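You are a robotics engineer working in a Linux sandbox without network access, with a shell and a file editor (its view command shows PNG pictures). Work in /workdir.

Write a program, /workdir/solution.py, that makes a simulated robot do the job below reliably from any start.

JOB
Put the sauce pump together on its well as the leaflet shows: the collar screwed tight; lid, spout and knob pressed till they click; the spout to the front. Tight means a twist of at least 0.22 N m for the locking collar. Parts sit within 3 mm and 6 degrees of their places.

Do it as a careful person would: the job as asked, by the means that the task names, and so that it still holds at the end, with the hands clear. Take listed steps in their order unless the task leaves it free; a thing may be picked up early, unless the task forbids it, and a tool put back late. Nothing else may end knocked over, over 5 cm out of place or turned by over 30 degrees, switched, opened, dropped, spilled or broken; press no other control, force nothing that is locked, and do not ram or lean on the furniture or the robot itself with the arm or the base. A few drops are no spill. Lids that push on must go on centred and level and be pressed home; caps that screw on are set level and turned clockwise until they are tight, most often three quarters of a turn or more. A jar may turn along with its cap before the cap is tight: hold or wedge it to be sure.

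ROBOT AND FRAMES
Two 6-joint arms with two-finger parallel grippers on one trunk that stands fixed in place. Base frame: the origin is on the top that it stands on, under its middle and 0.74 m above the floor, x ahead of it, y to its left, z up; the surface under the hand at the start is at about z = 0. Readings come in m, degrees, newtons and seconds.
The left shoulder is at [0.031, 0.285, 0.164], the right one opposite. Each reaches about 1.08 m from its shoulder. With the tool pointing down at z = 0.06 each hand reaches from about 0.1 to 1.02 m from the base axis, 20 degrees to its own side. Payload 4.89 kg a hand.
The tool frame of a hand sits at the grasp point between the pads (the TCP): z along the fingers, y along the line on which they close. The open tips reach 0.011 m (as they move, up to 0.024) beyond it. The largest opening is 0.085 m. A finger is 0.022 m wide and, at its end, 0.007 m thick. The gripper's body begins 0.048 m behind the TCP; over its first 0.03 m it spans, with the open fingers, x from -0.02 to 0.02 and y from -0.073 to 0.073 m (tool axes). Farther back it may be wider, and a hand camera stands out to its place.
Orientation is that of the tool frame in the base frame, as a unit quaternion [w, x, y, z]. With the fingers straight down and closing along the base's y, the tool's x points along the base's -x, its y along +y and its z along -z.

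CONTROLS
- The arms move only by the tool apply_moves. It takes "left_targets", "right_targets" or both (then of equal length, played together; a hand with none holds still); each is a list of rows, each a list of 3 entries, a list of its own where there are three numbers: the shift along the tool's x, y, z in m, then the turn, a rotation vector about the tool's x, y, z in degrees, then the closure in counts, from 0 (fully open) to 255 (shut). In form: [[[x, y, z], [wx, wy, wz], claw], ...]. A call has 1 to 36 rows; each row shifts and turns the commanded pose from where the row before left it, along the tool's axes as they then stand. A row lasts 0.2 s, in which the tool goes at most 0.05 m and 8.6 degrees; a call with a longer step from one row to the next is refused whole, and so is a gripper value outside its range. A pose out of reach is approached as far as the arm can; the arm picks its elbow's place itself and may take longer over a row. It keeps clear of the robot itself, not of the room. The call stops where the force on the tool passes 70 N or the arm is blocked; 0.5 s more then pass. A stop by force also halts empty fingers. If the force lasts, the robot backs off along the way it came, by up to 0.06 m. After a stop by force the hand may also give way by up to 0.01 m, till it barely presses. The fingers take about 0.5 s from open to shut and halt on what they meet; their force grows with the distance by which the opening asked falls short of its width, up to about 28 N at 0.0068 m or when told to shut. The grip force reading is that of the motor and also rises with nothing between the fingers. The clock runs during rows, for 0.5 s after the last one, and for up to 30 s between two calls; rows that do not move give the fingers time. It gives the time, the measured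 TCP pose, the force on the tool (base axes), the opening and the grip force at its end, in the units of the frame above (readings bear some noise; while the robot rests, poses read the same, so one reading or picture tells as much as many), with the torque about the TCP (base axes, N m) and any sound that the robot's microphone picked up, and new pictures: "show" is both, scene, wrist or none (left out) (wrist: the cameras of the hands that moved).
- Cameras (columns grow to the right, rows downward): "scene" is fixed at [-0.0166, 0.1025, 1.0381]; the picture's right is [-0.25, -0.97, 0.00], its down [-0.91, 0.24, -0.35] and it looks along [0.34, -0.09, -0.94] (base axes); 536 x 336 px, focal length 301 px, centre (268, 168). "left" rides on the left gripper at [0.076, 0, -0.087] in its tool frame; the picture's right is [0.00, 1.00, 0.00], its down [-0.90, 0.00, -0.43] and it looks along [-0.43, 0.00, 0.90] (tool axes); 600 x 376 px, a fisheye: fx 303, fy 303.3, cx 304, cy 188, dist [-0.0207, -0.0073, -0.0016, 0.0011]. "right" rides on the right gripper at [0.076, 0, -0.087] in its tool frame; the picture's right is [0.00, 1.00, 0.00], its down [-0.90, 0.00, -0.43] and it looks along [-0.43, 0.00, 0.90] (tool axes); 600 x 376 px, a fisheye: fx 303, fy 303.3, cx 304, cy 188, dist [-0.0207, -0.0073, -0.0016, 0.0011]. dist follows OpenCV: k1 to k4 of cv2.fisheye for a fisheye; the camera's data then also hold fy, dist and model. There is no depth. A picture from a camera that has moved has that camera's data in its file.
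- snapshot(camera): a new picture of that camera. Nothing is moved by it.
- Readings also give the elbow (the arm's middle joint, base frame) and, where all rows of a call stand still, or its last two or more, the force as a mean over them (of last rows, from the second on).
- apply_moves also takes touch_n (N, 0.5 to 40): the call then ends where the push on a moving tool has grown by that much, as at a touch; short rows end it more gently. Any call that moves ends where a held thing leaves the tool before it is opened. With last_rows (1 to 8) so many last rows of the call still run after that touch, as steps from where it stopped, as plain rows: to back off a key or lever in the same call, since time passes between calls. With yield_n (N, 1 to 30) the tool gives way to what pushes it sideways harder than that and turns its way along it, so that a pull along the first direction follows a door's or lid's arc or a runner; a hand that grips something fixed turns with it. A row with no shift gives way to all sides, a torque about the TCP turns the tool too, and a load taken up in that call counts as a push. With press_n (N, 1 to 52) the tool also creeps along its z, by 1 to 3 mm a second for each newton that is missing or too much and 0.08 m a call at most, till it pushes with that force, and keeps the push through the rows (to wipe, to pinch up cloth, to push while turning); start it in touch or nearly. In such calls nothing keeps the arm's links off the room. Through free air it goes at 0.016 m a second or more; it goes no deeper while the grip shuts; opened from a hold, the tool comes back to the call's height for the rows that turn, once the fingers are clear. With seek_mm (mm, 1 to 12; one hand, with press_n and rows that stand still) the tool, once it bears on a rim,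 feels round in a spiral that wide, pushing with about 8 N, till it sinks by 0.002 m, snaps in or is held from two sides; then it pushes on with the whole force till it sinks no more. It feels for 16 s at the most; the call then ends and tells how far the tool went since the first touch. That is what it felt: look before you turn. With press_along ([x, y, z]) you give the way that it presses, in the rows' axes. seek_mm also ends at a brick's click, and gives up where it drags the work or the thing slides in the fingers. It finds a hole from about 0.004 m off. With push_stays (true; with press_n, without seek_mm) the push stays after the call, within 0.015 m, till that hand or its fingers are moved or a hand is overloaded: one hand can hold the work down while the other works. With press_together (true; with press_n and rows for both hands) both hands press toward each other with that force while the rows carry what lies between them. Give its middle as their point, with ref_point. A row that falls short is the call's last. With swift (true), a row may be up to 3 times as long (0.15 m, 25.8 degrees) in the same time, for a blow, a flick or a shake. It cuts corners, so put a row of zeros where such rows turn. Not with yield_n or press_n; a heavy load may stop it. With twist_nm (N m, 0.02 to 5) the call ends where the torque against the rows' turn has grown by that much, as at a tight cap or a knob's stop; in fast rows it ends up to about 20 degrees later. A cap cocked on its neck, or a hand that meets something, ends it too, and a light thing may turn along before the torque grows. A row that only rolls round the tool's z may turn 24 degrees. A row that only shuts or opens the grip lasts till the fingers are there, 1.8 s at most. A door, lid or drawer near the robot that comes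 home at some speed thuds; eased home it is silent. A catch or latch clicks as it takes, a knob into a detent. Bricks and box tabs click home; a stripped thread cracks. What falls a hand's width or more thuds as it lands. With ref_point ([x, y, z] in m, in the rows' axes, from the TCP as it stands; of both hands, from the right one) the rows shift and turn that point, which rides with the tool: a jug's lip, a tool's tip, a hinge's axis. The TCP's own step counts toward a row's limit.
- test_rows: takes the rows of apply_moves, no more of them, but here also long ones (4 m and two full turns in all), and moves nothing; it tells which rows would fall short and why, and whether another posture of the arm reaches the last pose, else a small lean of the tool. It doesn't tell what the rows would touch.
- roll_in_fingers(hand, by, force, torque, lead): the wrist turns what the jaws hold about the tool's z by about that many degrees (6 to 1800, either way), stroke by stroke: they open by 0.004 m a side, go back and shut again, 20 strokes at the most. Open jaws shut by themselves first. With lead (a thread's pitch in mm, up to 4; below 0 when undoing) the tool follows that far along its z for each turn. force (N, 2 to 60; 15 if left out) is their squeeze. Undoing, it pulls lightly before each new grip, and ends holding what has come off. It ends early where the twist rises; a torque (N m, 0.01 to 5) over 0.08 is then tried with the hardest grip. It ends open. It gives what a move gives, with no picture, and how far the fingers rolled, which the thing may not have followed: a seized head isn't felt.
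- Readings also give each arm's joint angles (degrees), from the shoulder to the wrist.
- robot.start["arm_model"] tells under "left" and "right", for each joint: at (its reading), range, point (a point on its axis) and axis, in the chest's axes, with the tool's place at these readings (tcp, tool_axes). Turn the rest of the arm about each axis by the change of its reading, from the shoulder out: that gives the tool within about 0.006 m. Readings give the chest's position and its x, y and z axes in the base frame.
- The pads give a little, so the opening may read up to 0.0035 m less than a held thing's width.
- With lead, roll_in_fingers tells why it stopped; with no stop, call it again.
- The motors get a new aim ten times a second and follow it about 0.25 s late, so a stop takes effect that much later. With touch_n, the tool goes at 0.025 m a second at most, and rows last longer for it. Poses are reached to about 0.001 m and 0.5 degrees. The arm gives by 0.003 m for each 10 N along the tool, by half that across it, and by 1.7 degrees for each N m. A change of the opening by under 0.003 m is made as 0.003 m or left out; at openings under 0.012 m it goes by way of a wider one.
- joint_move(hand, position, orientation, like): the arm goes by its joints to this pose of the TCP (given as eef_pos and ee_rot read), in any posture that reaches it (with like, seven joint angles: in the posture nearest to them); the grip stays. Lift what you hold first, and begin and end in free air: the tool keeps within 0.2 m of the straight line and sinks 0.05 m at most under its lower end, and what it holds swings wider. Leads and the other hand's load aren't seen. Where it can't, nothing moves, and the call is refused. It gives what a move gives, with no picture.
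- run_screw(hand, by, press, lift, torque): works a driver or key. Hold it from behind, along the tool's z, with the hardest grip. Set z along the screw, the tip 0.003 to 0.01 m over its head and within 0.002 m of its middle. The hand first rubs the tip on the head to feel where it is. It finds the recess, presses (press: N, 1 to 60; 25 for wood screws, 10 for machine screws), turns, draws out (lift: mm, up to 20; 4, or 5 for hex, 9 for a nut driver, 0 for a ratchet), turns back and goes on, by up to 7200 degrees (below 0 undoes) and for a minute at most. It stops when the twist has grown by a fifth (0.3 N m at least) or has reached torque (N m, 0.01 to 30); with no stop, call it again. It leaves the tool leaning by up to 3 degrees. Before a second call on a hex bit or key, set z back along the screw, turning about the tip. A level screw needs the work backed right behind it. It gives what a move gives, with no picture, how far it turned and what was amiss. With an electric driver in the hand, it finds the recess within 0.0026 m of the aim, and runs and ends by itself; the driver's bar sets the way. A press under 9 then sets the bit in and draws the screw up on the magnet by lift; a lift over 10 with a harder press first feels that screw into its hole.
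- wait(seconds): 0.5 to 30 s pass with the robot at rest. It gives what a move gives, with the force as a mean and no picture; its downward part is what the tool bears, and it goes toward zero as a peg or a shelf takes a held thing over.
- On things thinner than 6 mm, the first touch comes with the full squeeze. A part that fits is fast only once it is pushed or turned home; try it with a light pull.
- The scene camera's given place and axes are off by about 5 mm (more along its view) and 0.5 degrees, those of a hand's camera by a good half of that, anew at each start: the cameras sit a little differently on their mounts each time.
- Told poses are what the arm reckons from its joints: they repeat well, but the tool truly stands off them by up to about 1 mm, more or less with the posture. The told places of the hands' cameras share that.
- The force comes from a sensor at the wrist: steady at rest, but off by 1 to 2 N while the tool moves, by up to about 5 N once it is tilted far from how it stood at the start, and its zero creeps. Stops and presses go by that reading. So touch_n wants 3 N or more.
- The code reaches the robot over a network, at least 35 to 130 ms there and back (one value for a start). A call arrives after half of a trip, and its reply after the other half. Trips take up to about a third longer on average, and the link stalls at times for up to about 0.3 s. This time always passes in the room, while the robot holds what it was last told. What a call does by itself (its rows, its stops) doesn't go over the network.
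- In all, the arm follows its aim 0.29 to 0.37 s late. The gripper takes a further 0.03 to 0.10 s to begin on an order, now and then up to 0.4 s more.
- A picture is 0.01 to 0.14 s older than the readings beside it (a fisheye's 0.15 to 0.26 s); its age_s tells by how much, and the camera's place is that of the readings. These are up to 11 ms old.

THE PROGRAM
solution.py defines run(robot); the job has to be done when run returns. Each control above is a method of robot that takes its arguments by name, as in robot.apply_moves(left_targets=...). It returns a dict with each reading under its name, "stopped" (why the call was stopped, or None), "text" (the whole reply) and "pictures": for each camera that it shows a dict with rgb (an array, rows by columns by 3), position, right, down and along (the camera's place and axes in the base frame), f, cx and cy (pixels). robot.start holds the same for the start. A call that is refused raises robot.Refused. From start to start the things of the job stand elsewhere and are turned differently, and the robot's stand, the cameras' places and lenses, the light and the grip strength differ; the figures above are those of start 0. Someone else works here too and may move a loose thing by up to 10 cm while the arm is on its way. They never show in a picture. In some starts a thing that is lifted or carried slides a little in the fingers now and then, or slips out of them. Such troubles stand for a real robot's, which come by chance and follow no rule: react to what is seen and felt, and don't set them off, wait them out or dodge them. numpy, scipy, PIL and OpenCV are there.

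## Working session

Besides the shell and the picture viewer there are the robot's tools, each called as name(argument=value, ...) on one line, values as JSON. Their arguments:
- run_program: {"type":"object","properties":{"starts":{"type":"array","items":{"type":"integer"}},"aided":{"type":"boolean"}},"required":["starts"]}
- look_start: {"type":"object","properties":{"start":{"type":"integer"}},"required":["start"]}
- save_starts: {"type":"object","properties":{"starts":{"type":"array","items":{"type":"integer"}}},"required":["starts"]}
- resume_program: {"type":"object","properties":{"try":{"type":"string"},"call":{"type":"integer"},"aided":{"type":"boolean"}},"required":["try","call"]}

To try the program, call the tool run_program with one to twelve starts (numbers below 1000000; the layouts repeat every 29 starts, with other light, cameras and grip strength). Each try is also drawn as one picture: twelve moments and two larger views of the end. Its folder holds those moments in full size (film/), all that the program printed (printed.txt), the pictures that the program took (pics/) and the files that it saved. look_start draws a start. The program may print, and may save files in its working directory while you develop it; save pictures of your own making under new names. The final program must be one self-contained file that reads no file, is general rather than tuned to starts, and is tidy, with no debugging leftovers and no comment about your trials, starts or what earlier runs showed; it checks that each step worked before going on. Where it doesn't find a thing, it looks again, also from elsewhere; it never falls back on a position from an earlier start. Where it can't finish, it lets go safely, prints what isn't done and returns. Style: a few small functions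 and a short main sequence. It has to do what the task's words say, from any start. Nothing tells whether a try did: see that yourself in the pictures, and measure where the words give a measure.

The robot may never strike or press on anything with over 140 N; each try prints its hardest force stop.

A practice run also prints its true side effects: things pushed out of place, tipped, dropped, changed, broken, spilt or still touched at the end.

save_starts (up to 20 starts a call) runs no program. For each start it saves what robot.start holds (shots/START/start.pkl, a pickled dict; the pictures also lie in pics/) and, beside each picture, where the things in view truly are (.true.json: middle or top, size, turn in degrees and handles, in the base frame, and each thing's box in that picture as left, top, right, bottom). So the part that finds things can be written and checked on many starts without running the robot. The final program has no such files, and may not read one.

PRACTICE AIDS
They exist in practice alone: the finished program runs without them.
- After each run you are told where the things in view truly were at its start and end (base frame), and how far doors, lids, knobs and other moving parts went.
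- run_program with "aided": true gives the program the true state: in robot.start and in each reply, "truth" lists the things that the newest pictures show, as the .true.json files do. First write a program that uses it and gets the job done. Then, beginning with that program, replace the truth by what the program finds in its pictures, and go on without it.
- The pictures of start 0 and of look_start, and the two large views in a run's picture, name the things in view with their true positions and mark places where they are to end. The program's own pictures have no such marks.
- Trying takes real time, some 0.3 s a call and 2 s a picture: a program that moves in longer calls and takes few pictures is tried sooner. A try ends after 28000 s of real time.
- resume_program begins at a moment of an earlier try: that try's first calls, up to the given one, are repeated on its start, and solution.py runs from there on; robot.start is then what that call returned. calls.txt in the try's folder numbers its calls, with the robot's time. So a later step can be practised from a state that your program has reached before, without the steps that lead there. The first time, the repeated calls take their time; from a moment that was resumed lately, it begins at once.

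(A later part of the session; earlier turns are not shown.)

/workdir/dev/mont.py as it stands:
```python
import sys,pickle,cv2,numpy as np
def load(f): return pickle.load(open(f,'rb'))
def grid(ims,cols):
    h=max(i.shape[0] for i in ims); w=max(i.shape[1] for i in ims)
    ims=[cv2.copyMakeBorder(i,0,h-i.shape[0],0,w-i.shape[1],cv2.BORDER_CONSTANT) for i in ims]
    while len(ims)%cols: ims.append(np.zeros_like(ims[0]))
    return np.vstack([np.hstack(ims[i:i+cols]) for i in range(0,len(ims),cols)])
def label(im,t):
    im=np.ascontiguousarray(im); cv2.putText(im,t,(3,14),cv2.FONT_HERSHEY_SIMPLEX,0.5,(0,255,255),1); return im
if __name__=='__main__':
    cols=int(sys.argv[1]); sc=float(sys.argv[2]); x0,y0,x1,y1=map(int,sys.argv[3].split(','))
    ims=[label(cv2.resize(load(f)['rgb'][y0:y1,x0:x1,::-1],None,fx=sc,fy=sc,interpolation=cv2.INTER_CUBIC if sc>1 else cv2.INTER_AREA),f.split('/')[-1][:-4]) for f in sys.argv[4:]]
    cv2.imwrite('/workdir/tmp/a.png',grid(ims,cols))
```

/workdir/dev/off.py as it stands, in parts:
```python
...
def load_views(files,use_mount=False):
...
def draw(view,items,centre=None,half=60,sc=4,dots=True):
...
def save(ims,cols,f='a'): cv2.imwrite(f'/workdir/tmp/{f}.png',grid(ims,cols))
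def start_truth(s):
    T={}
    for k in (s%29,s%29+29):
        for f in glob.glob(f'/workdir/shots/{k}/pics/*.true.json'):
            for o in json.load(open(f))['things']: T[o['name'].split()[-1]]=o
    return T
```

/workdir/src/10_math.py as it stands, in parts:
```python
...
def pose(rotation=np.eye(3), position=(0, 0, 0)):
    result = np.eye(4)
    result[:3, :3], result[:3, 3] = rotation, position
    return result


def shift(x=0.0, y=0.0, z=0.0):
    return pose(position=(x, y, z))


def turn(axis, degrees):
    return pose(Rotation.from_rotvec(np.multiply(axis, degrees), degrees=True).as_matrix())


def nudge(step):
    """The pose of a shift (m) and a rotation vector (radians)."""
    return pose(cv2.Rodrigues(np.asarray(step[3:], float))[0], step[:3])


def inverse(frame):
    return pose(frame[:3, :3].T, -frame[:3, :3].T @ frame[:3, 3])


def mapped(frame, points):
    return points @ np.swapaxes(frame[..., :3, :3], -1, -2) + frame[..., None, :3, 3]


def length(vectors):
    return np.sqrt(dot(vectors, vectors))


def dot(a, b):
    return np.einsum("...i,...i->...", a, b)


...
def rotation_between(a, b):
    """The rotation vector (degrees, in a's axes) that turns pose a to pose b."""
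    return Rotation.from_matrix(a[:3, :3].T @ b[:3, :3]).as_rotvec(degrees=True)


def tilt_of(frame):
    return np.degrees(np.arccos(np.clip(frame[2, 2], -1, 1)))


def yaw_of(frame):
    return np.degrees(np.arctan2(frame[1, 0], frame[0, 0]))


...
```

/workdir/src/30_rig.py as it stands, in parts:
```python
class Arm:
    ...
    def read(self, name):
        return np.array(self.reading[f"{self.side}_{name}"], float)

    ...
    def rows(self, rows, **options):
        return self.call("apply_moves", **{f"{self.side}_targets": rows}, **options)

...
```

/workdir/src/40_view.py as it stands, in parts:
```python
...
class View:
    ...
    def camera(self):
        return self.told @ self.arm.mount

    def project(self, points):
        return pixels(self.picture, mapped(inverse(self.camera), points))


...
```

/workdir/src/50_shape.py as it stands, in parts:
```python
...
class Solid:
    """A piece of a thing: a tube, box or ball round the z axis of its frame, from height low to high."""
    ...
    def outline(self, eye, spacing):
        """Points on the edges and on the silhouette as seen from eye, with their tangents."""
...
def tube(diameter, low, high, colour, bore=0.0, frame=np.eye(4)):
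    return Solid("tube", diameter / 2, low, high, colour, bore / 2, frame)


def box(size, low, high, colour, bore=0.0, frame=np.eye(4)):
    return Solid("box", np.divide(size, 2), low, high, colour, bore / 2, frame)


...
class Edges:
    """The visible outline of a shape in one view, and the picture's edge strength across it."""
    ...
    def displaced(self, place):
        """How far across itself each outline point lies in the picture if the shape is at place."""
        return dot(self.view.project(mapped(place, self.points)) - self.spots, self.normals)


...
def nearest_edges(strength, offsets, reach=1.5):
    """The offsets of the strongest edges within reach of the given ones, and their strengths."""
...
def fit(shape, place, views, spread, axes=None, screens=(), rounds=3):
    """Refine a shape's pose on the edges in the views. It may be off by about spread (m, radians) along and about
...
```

```bash
cd /workdir; cat >> src/50_shape.py <<'EOF'


def calibrate(shape, place, views):
    """Find how the camera really sits on its hand from views of one upright thing. Returns that thing's pose."""
    arm, start = views[0].arm, views[0].arm.mount
    spread, total = np.array([0.003] * 3 + [0.006] * 3 + [0.004, 0.004, 0.0005, 0.02]), np.zeros(10)

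    def apply(step):
        arm.mount = start @ nudge((step * spread)[:6])
        return place @ nudge(np.insert((step * spread)[6:], 3, (0, 0)))

    targets = []
    for view in views:
        found = fit(shape, place, [view], (0.004, 0.004, 0.004, 0.006, 0.006, 0.01))[0]
        targets.append(Edges(shape, found, view))
    for attempt in range(4):
        if attempt > 1:
            targets = [Edges(shape, apply(total), view) for view in views]
        edges, weights = nearest_edges(np.vstack([edge.strength for edge in targets]),
                                       np.zeros(sum(len(edge.points) for edge in targets)))
        now, *others = (np.concatenate([edge.displaced(apply(step)) for edge in targets])
                        for step in [total, *(total + 0.01 * np.eye(10))])
        jacobian = (np.array(others) - now).T / 0.01
        weights = weights / (1 + ((edges - (now if attempt else 0)) / 0.6) ** 2)
        total = total + np.linalg.solve(jacobian.T * weights @ jacobian + np.eye(10), jacobian.T @ (weights * (edges - now)) - total)
    return apply(total)
EOF
cat > dev/dims.py <<'EOF'
def fit_dims(make,dims,T,views,free=(1,1,1,1,1,1),mounts=False,iters=8,reach=1.5,sd=0.002):
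    keys=list(dims); x=np.array([dims[k] for k in keys]); x0=x.copy()
    arms=list({v.arm.side:v.arm for v in views}.values()) if mounts else []
    for it in range(iters):
        shape=make(**dict(zip(keys,x))); M=[a.mount for a in arms]
        E=[Edges(shape,T,v) for v in views]; rows=[]
        n=6+len(x)+6*len(arms)
        for e in E:
            v=e.view; eye=mapped(inverse(T),v.camera[None,:3,3])[0]
            sp=max(3*length(eye)/v.picture['f'],max(s.half.max() for s in shape)/30)
            pts=lambda sh:np.vstack([s.outline(eye,sp)[0] for s in sh])
            P=pts(shape); idx=[np.argmin(length(P-p)) for p in e.points]; J=[]
            for k in range(n):
                d=np.zeros(n); d[k]=1e-6
                for i,a in enumerate(arms): a.mount=M[i]@nudge(d[6+len(x)+6*i:][:6])
                Pk=pts(make(**dict(zip(keys,x+d[6:6+len(x)])))) if 6<=k<6+len(x) else P
                if len(Pk)!=len(P): Pk=P
                J.append(dot(v.project(mapped(T@nudge(d[:6]),Pk[idx]))-e.spots,e.normals)/1e-6)
            for i,a in enumerate(arms): a.mount=M[i]
            rows.append(np.array(J).T)
        J=np.vstack(rows); S=np.vstack([e.strength for e in E]); off,w=nearest_edges(S,np.zeros(len(S)),reach*(2 if it<iters//2 else 1))
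        w=w/(1+(off/(1.5 if it<iters//2 else .6))**2)
        pr=np.r_[np.where(free,[.01]*3+[.1]*3,1e-7),[sd]*len(x),([.003]*3+[.006]*3)*len(arms)]
        d=np.linalg.solve(J.T*w@J+np.diag(pr**-2.),J.T@(w*off))
        T=T@nudge(d[:6]); x=x+d[6:6+len(x)]
        for i,a in enumerate(arms): a.mount=M[i]@nudge(d[6+len(x)+6*i:][:6])
    print({k:round(float(v)*1000,2) for k,v in zip(keys,x)},T[:3,3]*1000,'yaw',round(yaw_of(T),2),'tilt',round(tilt_of(T),2),'rms',np.sqrt((w*off**2).sum()/w.sum()).round(2))
    return make(**dict(zip(keys,x))),T
EOF
cat > dev/t5.py <<'EOF'
exec(open('/workdir/dev/off.py').read()); exec(open('/workdir/dev/dims.py').read())
V=load_views(sorted(glob.glob('runs/008_start0/*well.pkl')))
mk=lambda a,b,h,f:[box(a,f,h,'metal',b),box(a,0,f,'dark')]
dims=dict(a=.13,b=.112,h=.095,f=.004); well=mk(**dims); T=shift(.303,0,0)
for vs in (V[:5],V[5:]):
    Tw=calibrate(well,T,vs); m=vs[0].arm.mount; print(Tw[:3,3]*1000,yaw_of(Tw),m[:3,3]*1000,rotation_between(np.eye(4),m))
for vs in (V[:5],V[5:],V):
    well,Tw=fit_dims(mk,dims,Tw,vs,(1,1,1,0,0,1),True)
    for a in {v.arm for v in vs}: print(a.side,a.mount[:3,3]*1000,rotation_between(np.eye(4),a.mount))
pickle.dump({v.arm.side:v.arm.mount for v in V},open('tmp/mount0.pkl','wb'))
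save([draw(v,[(well,Tw)],Tw[:3,3]+(0,0,.07),140,2.5) for v in (V[0],V[3],V[6],V[9])],2)
EOF
python3 dev/t5.py
```

```text
[307.6004  -0.3209   2.143 ] -0.26465303755756325 [ 4.0417  2.581  -3.1776] [ 0.0806 -0.1284 -0.2362]
[308.3348  -0.036    2.0171] -0.16778322009854862 [-2.0559  2.5804 -0.1291] [0.3804 0.3768 0.2299]Traceback (most recent call last):
  File "/workdir/dev/t5.py", line 8, in <module>
    well,Tw=fit_dims(mk,dims,Tw,vs,(1,1,1,0,0,1),True)
            ~~~~~~~~^^^^^^^^^^^^^^^^^^^^^^^^^^^^^^^^^^
  File "<string>", line 6, in fit_dims
  File "/workdir/src/50_shape.py", line 94, in __init__
    points, tangents = (np.vstack(part) for part in zip(*(solid.outline(local_eye, spacing) for solid in shape)))
                                                    ~~~^^^^^^^^^^^^^^^^^^^^^^^^^^^^^^^^^^^^^^^^^^^^^^^^^^^^^^^^^
  File "/workdir/src/50_shape.py", line 94, in <genexpr>
    points, tangents = (np.vstack(part) for part in zip(*(solid.outline(local_eye, spacing) for solid in shape)))
                                                          ~~~~~~~~~~~~~^^^^^^^^^^^^^^^^^^^^
  File "/workdir/src/50_shape.py", line 50, in outline
    loops = [outer + self.low * Z, outer + self.high * Z] + [square * self.bore + self.high * Z] * (self.bore > 0)
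                                                            ~~~~~~~~~~~~~~~~~~~~~~~~~~~~~~~~~~~~~^~~~~~~~~~~~~~~~~
TypeError: can't multiply sequence by non-int of type 'numpy.bool'
```

View /workdir/tmp/a.png

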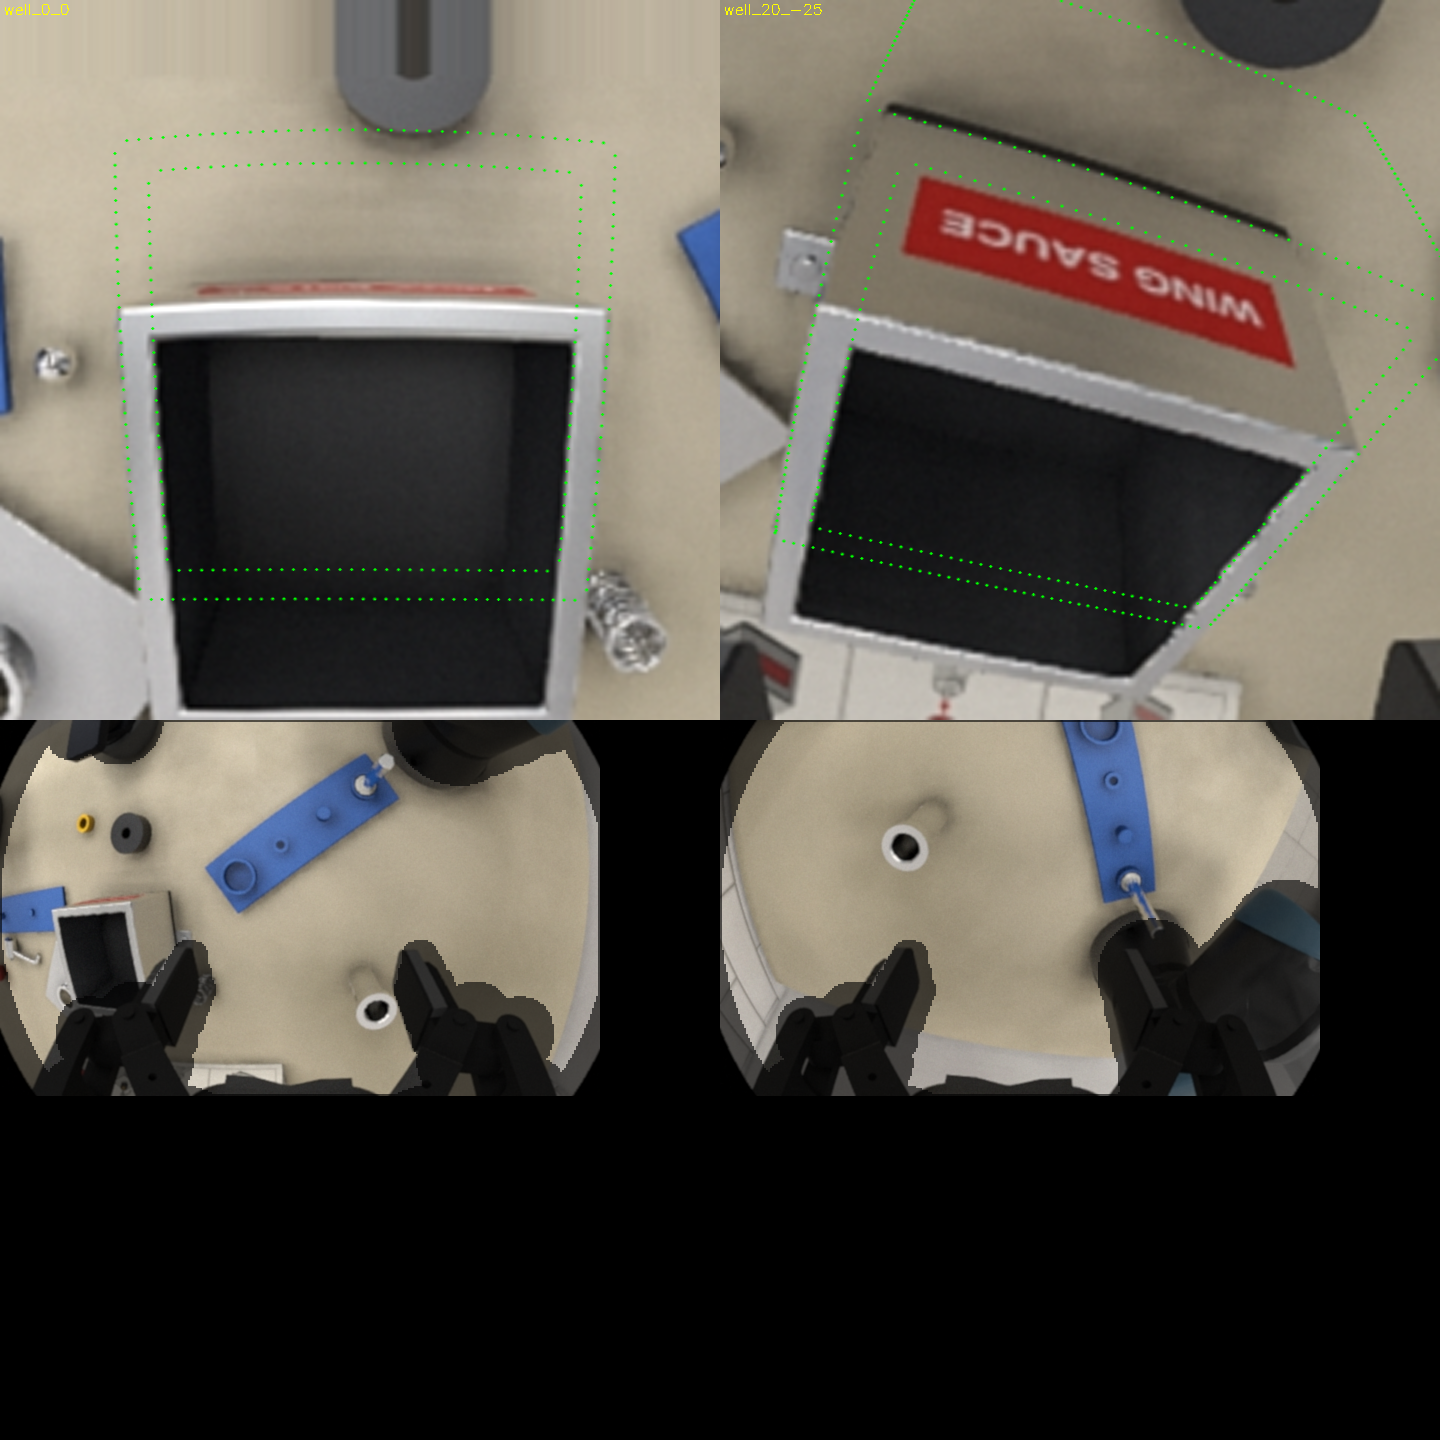

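```bash
cd /workdir; sed -i 's/\* (self.bore > 0)/* int(self.bore > 0)/' src/50_shape.py; sed -i 's/140,2.5) for v in (V\[0\],V\[3\],V\[6\],V\[9\])\],2)/130,2.5) for v in (V[3],V[9])],2)/' dev/t5.py; python3 dev/t5.py
```

```text
[307.6004  -0.3209   2.143 ] -0.26465303755756325 [ 4.0417  2.581  -3.1776] [ 0.0806 -0.1284 -0.2362]
[308.3348  -0.036    2.0171] -0.16778322009854862 [-2.0559  2.5804 -0.1291] [0.3804 0.3768 0.2299]
{'a': 128.73, 'b': 109.23, 'h': 88.8, 'f': -0.0} [307.6846  -0.0344   9.7396] yaw 0.24 tilt 0.0 rms 0.35
left [ 2.9011  2.0761 -0.6481] [-0.0731  0.2564 -0.641 ]
{'a': 152.14, 'b': 130.86, 'h': 122.73, 'f': -0.29} [309.5005  -0.0721 -19.5863] yaw -1.2 tilt 0.0 rms 0.44
right [ -0.1624  19.6368 -35.4688] [ 2.692  -0.2836  1.0483]
{'a': 123.54, 'b': 103.7, 'h': 77.65, 'f': 12.58} [307.9482  -0.1641  -2.6111] yaw -0.45 tilt 0.0 rms 0.48
left [-1.9417  8.7912 16.6529] [2.1616 0.8335 0.3874]
right [ -5.928    6.8348 -14.0278] [0.7903 0.8843 1.1435]
```

```bash
cd /workdir; python3 - <<'EOF'
s=open('dev/dims.py').read()
s=s.replace("x0=x.copy()","x0=x.copy(); tot=0")
s=s.replace("J.T@(w*off))","J.T@(w*off)-tot*pr**-2.); tot=tot+d")
open('dev/dims.py','w').write(s)
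EOF
cat > dev/t5.py <<'EOF'
exec(open('/workdir/dev/off.py').read()); exec(open('/workdir/dev/dims.py').read())
V=load_views(sorted(glob.glob('runs/008_start0/*well.pkl')))
mk=lambda b,h,f,a=.13:[box(a,f,h,'metal',b),box(a,0,f,'dark')]
for h in (.09,.095,.1,.105):
  for b in (.110,):
    dims=dict(b=b,h=h,f=.005); well=mk(**dims); T=shift(.308,0,0); r=[]
    for vs in (V[:5],V[5:]):
        vs[0].arm.mount=np.eye(4)
        Tw=calibrate(well,T,vs); m=vs[0].arm.mount; print(h,b,Tw[:3,3]*1000,round(yaw_of(Tw),2),m[:3,3]*1000,rotation_between(np.eye(4),m),np.mean([Edges(well,Tw,v).strength[:,32].mean() for v in vs]).round(3))
    if h==.1:
        well,Tw=fit_dims(mk,dims,Tw,V,(1,1,1,0,0,1),True)
        for a in {v.arm for v in V}: print(a.side,a.mount[:3,3]*1000,rotation_between(np.eye(4),a.mount))
        pickle.dump({v.arm.side:v.arm.mount for v in V},open('tmp/mount0.pkl','wb'))
        save([draw(v,[(well,Tw)],Tw[:3,3]+(0,0,.07),130,3) for v in (V[3],V[9])],2)
EOF
python3 dev/t5.py
```

```text
0.09 0.11 [307.8476  -0.0103   4.951 ] 0.22 [2.4618 2.5266 0.737 ] [ 0.402   0.3897 -0.5445] 0.598
0.09 0.11 [308.4342   0.0142   5.0617] -0.6 [-1.4155  2.3     3.6426] [0.6229 0.1644 0.4772] 0.612
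0.095 0.11 [307.7932  -0.0452   2.3427] 0.0 [ 3.2194  3.2009 -1.4662] [ 0.2809  0.1529 -0.4215] 0.6
0.095 0.11 [308.4752  -0.0289   1.6679] -0.51 [-1.4323  3.2295  2.0127] [0.6442 0.1806 0.413 ] 0.615
0.1 0.11 [307.6977  -0.0994  -0.981 ] -0.13 [ 3.0154  2.9141 -2.8419] [-0.0137  0.1676 -0.2896] 0.588
0.1 0.11 [308.4577   0.0281  -1.5951] -0.06 [-1.4331  3.5018  0.4237] [ 0.4868  0.2719 -0.0413] 0.601
{'b': 110.58, 'h': 90.52, 'f': 1.2} [308.0968   0.0045   7.6444] yaw 0.11 tilt 0.0 rms 0.39
left [ 2.994   2.0551 -2.8404] [-0.1072  0.251  -0.4882]
right [-2.6888  2.3033  0.3723] [ 0.2265  0.6137 -0.0325]
0.105 0.11 [307.6752  -0.067   -3.7129] -0.45 [ 3.2265  2.5202 -4.9245] [-0.3836  0.0461 -0.0076] 0.594
0.105 0.11 [308.4484  -0.0156  -4.1879] 0.09 [-1.6855  1.9602 -1.6422] [-0.1881  0.3551 -0.151 ] 0.592
```

View /workdir/tmp/a.png

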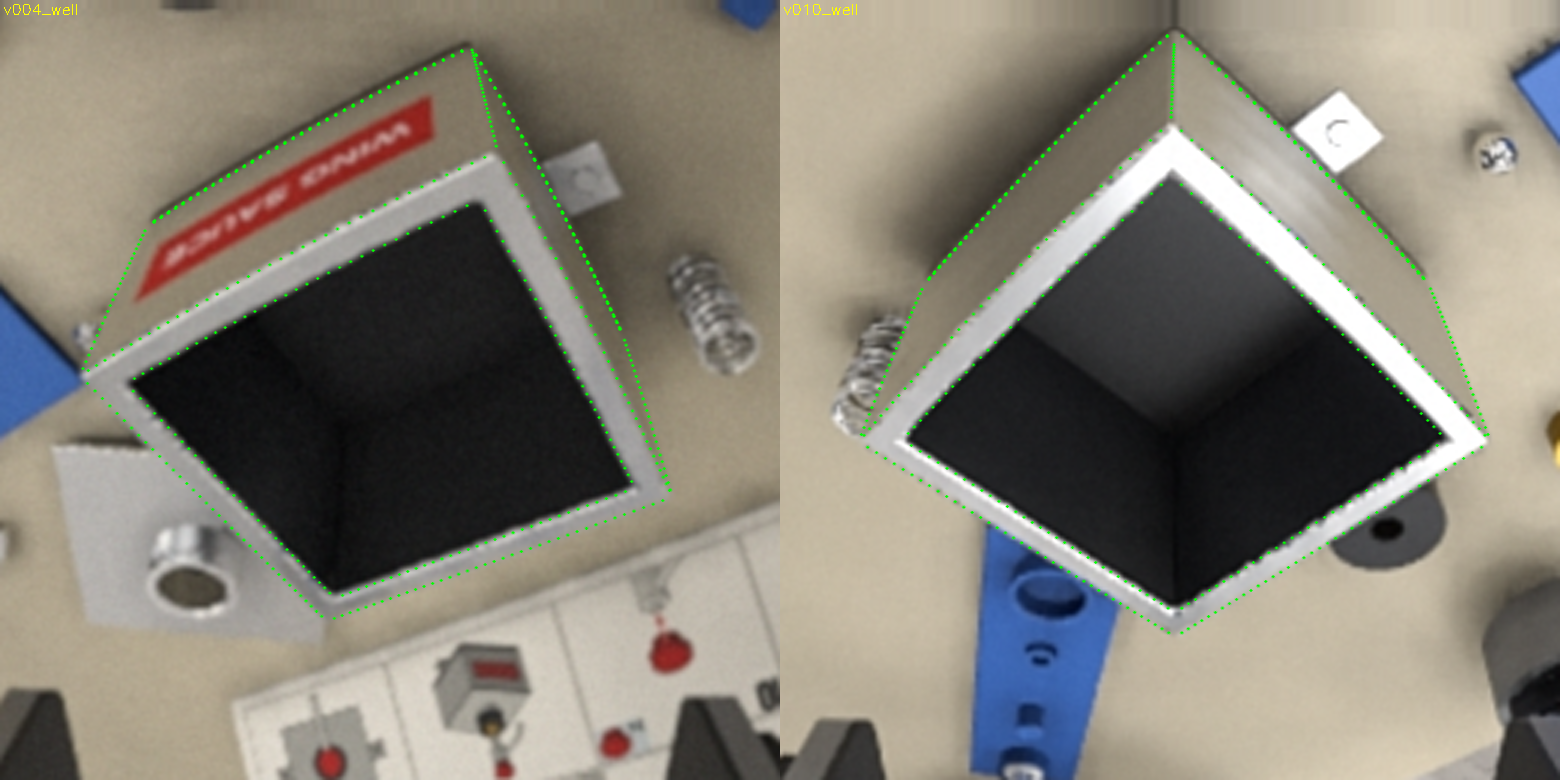

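```bash
cd /workdir; cat > dev/t6.py <<'EOF'
exec(open('/workdir/dev/off.py').read()); exec(open('/workdir/dev/dims.py').read())
V=load_views(sorted(glob.glob('runs/008_start0/*.pkl'))[10:]); M=load('tmp/mount0.pkl')
for v in V: v.arm.mount=M[v.arm.side]
TR=start_truth(0); ims=[]
def do(n,mk,dims,T=None,free=(1,1,1,0,0,0),show=(2,),half=55):
    vs=[v for v in V if v.name.endswith(n)]; print(n,[v.arm.side[0] for v in vs],end=' ')
    c=np.array(TR[n]['centre'])
    if T is None: T=shift(c[0],c[1],TR[n]['foot_top_z'][0])@turn(Z,TR[n]['yaw'])
    T=fit(mk(**dims),T,vs,(.001,.001,.0005,0,0,.01*free[5]))[0]
    sh,T=fit_dims(mk,dims,T,vs,free,sd=.001)
    for i in show: ims.append(draw(vs[i],[(sh,T)],c,half,440/2/half))
do('lid',lambda p,q,d,b,h:[box(.13,p,q,'metal'),tube(d,q,h,'metal',b)],dict(p=.008,q=.011,d=.043,b=.033,h=.033),free=(1,1,0,0,0,1),show=(1,2),half=80)
do('knob',lambda d,s,a,h:[tube(s,0,a,'red'),tube(d,a,h,'red')],dict(d=.038,s=.024,a=.012,h=.025))
do('ring',lambda d,b,h:[tube(d,0,h,'y',b)],dict(d=.025,b=.015,h=.015),half=40)
do('collar',lambda d,b,h:[tube(d,0,h,'y',b)],dict(d=.051,b=.015,h=.025),half=65)
do('ball',lambda d:[Solid('ball',d/2,0,d,'m')],dict(d=.016),half=30)
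do('spring',lambda d,h:[tube(d,0,h,'m')],dict(d=.022,h=.05),half=65)
do('barrel',lambda d,f,a,b,h:[tube(d,0,a,'m'),tube(f,a,h,'m',b)],dict(d=.032,f=.041,a=.085,b=.026,h=.095),half=85,show=(1,2))
do('plunger',lambda d,a,r,h:[tube(d,0,a,'m'),tube(r,a,h,'m')],dict(d=.024,a=.014,r=.012,h=.105),half=90,show=(0,1,2))
save(ims,4)
EOF
python3 dev/t6.py
```

```text
lid ['r', 'r', 'l'] {'p': 9.76, 'q': 11.09, 'd': 43.93, 'b': 32.81, 'h': 32.49} [ 393.8629 -158.182    -0.3862] yaw 53.05 tilt 0.0 rms 0.46
knob ['r', 'r', 'l'] {'d': 37.28, 's': 23.78, 'a': 12.5, 'h': 23.1} [ 370.8704 -424.0368   -1.339 ] yaw 164.0 tilt 0.0 rms 0.45
ring ['l', 'r', 'r', 'l', 'l', 'r'] {'d': 26.65, 'b': 14.14, 'h': 14.9} [133.3512 -71.4251  -0.109 ] yaw -16.0 tilt 0.0 rms 0.46
collar ['l', 'l', 'l'] {'d': 52.91, 'b': 14.68, 'h': 24.57} [163.4641  16.2811   0.1291] yaw -168.0 tilt 0.0 rms 0.36
ball ['l', 'l', 'r'] {'d': 15.72} [ 268.7498 -113.9633   -0.7612] yaw 93.0 tilt 0.0 rms 0.49
spring ['l', 'l', 'r'] {'d': 21.97, 'h': 49.43} [366.5607 100.425   -0.3867] yaw -179.0 tilt 0.0 rms 0.55
barrel ['r', 'r', 'r'] {'d': 31.73, 'f': 42.1, 'a': 84.53, 'b': 24.54, 'h': 94.49} [370.6498 299.2061   0.3464] yaw 31.0 tilt 0.0 rms 0.46
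plunger ['r', 'r', 'r'] {'d': 24.88, 'a': 12.02, 'r': 12.01, 'h': 106.5} [136.2775 312.1594   6.0777] yaw -58.0 tilt 0.0 rms 0.46
```

View /workdir/tmp/a.png

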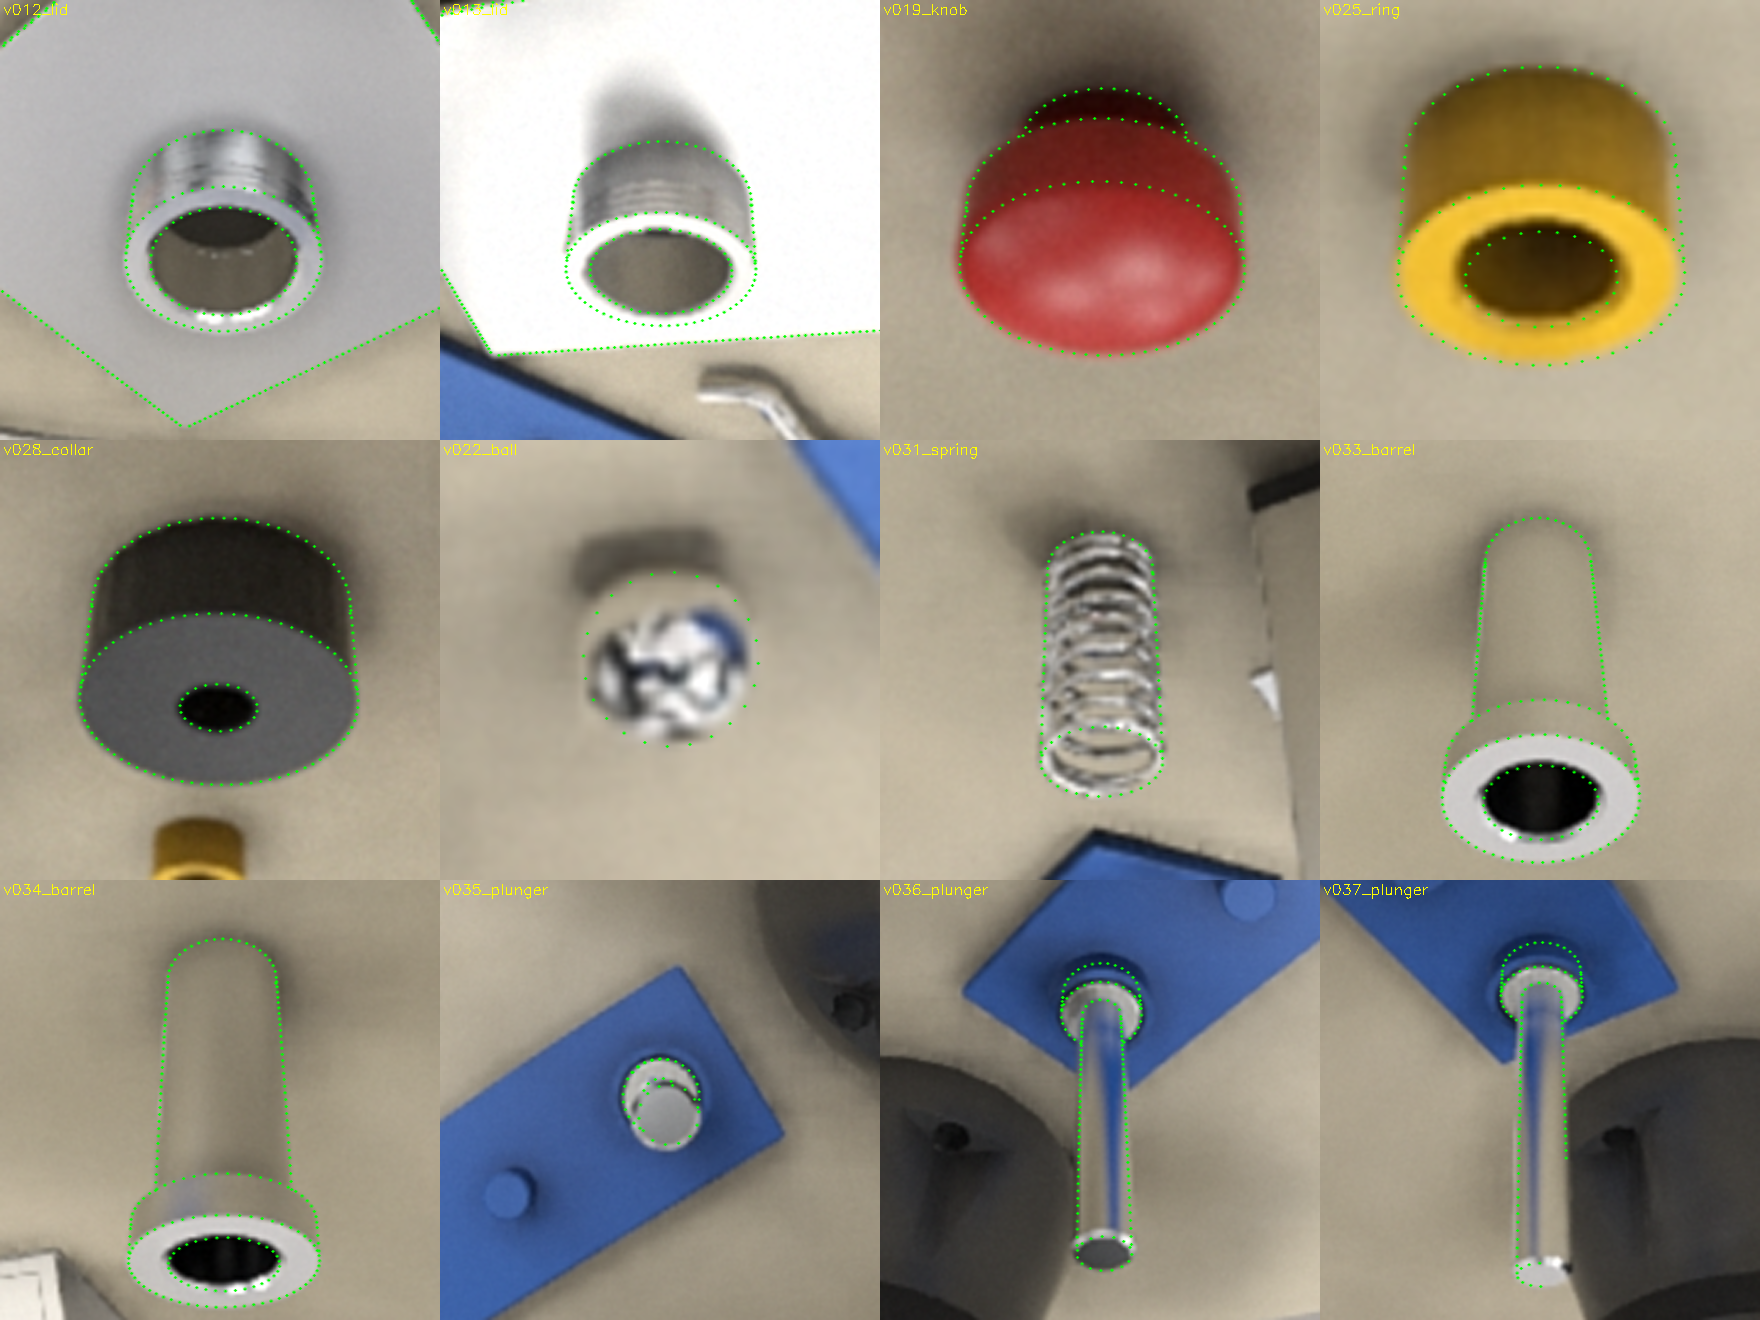

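```bash
cd /workdir; cat >> src/50_shape.py <<'EOF'
EOF
python3 - <<'EOF'
s=open('/workdir/src/50_shape.py').read()
s=s.replace('''def box(size''','''def pipe(diameter, start, end):
    """A metal tube between two points (x, z) of the plane y = 0."""
    way = np.subtract(end, start)
    return tube(diameter, 0, length(way), "metal", frame=shift(start[0], 0, start[1]) @ turn(Y, np.degrees(np.arctan2(*way))))


def box(size''')
open('/workdir/src/50_shape.py','w').write(s)
EOF
cat > dev/t6.py <<'EOF'
exec(open('/workdir/dev/off.py').read()); exec(open('/workdir/dev/dims.py').read())
V=load_views(sorted(glob.glob('runs/008_start0/*.pkl'))); M=load('tmp/mount0.pkl')
for v in V: v.arm.mount=M[v.arm.side]
ims=[]
vs=[v for v in V if v.name.endswith('head')]
mk=lambda d,h,p,t,e,z0,x1,z1,x2,z2:[tube(d,0,h,'m',.0135),tube(p,h,t,'m'),pipe(e,(0.012,z0),(x1,z1)),pipe(e,(x1,z1),(x2,z2))]
dims=dict(d=.028,h=.035,p=.007,t=.043,e=.009,z0=.026,x1=.083,z1=.021,x2=.096,z2=.004)
T=shift(.329,-.295,.01)@turn(Z,76)@turn(Y,6)@turn(X,90)@shift(-.0425,0,-.0215)
for i in range(2): T=fit(mk(**dims),T,vs,(.003,.003,.001,.03,.03,.04))[0]
sh,T=fit_dims(mk,dims,T,vs,sd=.002); print(T)
ims+=[draw(v,[(sh,T)],(.329,-.295,.01),125,2.4) for v in vs]
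def ortho(v,T,hx,hy,z):
    g=np.dstack(np.meshgrid(np.arange(-hx,hx,.0005),-np.arange(-hy,hy,.0005))); g=np.dstack([g,0*g[...,0]+z])
    return cv2.remap(v.picture['rgb'][:,:,::-1].copy(),v.project(mapped(T,g.reshape(-1,3))).reshape(*g.shape[:2],2).astype(np.float32),None,cv2.INTER_CUBIC)
W=load_views(sorted(glob.glob('runs/007_start0/v00[12]*.pkl')))
for v in W: v.arm.mount=M['left']
A=shift(.184,.236,0)@turn(Z,-58); B=shift(.253,-.26,0)@turn(Z,-90)
mkA=lambda x1,d1,b1,h1,x2,d2,b2,h2,x3,d3,h3,x4,d4,h4:[box((.24,.07),0,.008,'b'),tube(d1,.008,h1,'b',b1,shift(x1)),tube(d2,.008,h2,'b',b2,shift(x2)),tube(d3,.008,h3,'b',0,shift(x3)),tube(d4,.008,h4,'b',0,shift(x4))]
va=W+[v for v in V if v.name.endswith('plunger')]+[V[9]]
sa,A=fit_dims(mkA,dict(x1=.085,d1=.042,b1=.035,h1=.02,x2=.022,d2=.018,b2=.01,h2=.014,x3=-.035,d3=.014,h3=.024,x4=-.09,d4=.031,h4=.016),A,va,(1,1,0,0,0,1),sd=.003)
mkB=lambda x1,d1,h1,x2,d2,h2:[box((.25,.07),0,.008,'b'),tube(d1,.008,h1,'b',0,shift(x1)),tube(d2,.008,h2,'b',0,shift(x2))]
vb=[v for v in V if v.name.endswith(('head','lid','ball','knob'))]
sb,B=fit_dims(mkB,dict(x1=-.025,d1=.012,h1=.018,x2=.095,d2=.012,h2=.022),B,vb,(1,1,0,0,0,1),sd=.003)
best=max(vb,key=lambda v:len(Edges(sb[1:],B,v).points))
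ims+=[draw(W[0],[(sa,A)],A[:3,3],110,600/220),draw(best,[(sb,B)],B[:3,3],150,2),draw(vs[0],[(sb,B)],B[:3,3]+(0,-.05,0),150,2)]
save(ims,3)
EOF
python3 dev/t6.py
```

```text
{'d': 27.85, 'h': 33.88, 'p': 6.82, 't': 43.49, 'e': 8.54, 'z0': 24.46, 'x1': 83.89, 'z1': 24.28, 'x2': 96.98, 'z2': 5.57} [ 298.6089 -331.3842   13.6517] yaw 74.74 tilt 90.68 rms 0.55
[[ 0.262   0.0375  0.9643  0.2986]
 [ 0.96    0.0918 -0.2644 -0.3314]
 [-0.0985  0.9951 -0.0119  0.0137]
 [ 0.      0.      0.      1.    ]]
{'x1': 89.78, 'd1': 36.93, 'b1': 36.12, 'h1': 15.57, 'x2': 23.07, 'd2': 20.59, 'b2': 10.36, 'h2': 14.77, 'x3': -33.87, 'd3': 13.92, 'h3': 22.76, 'x4': -87.5, 'd4': 28.5, 'h4': 18.03} [184.5504 235.9202  -0.    ] yaw -57.53 tilt 0.0 rms 0.41
{'x1': -30.29, 'd1': 12.17, 'h1': 15.13, 'x2': 89.93, 'd2': 12.84, 'h2': 21.67} [ 253.1909 -260.8681   -0.    ] yaw -89.79 tilt 0.0 rms 0.49
```

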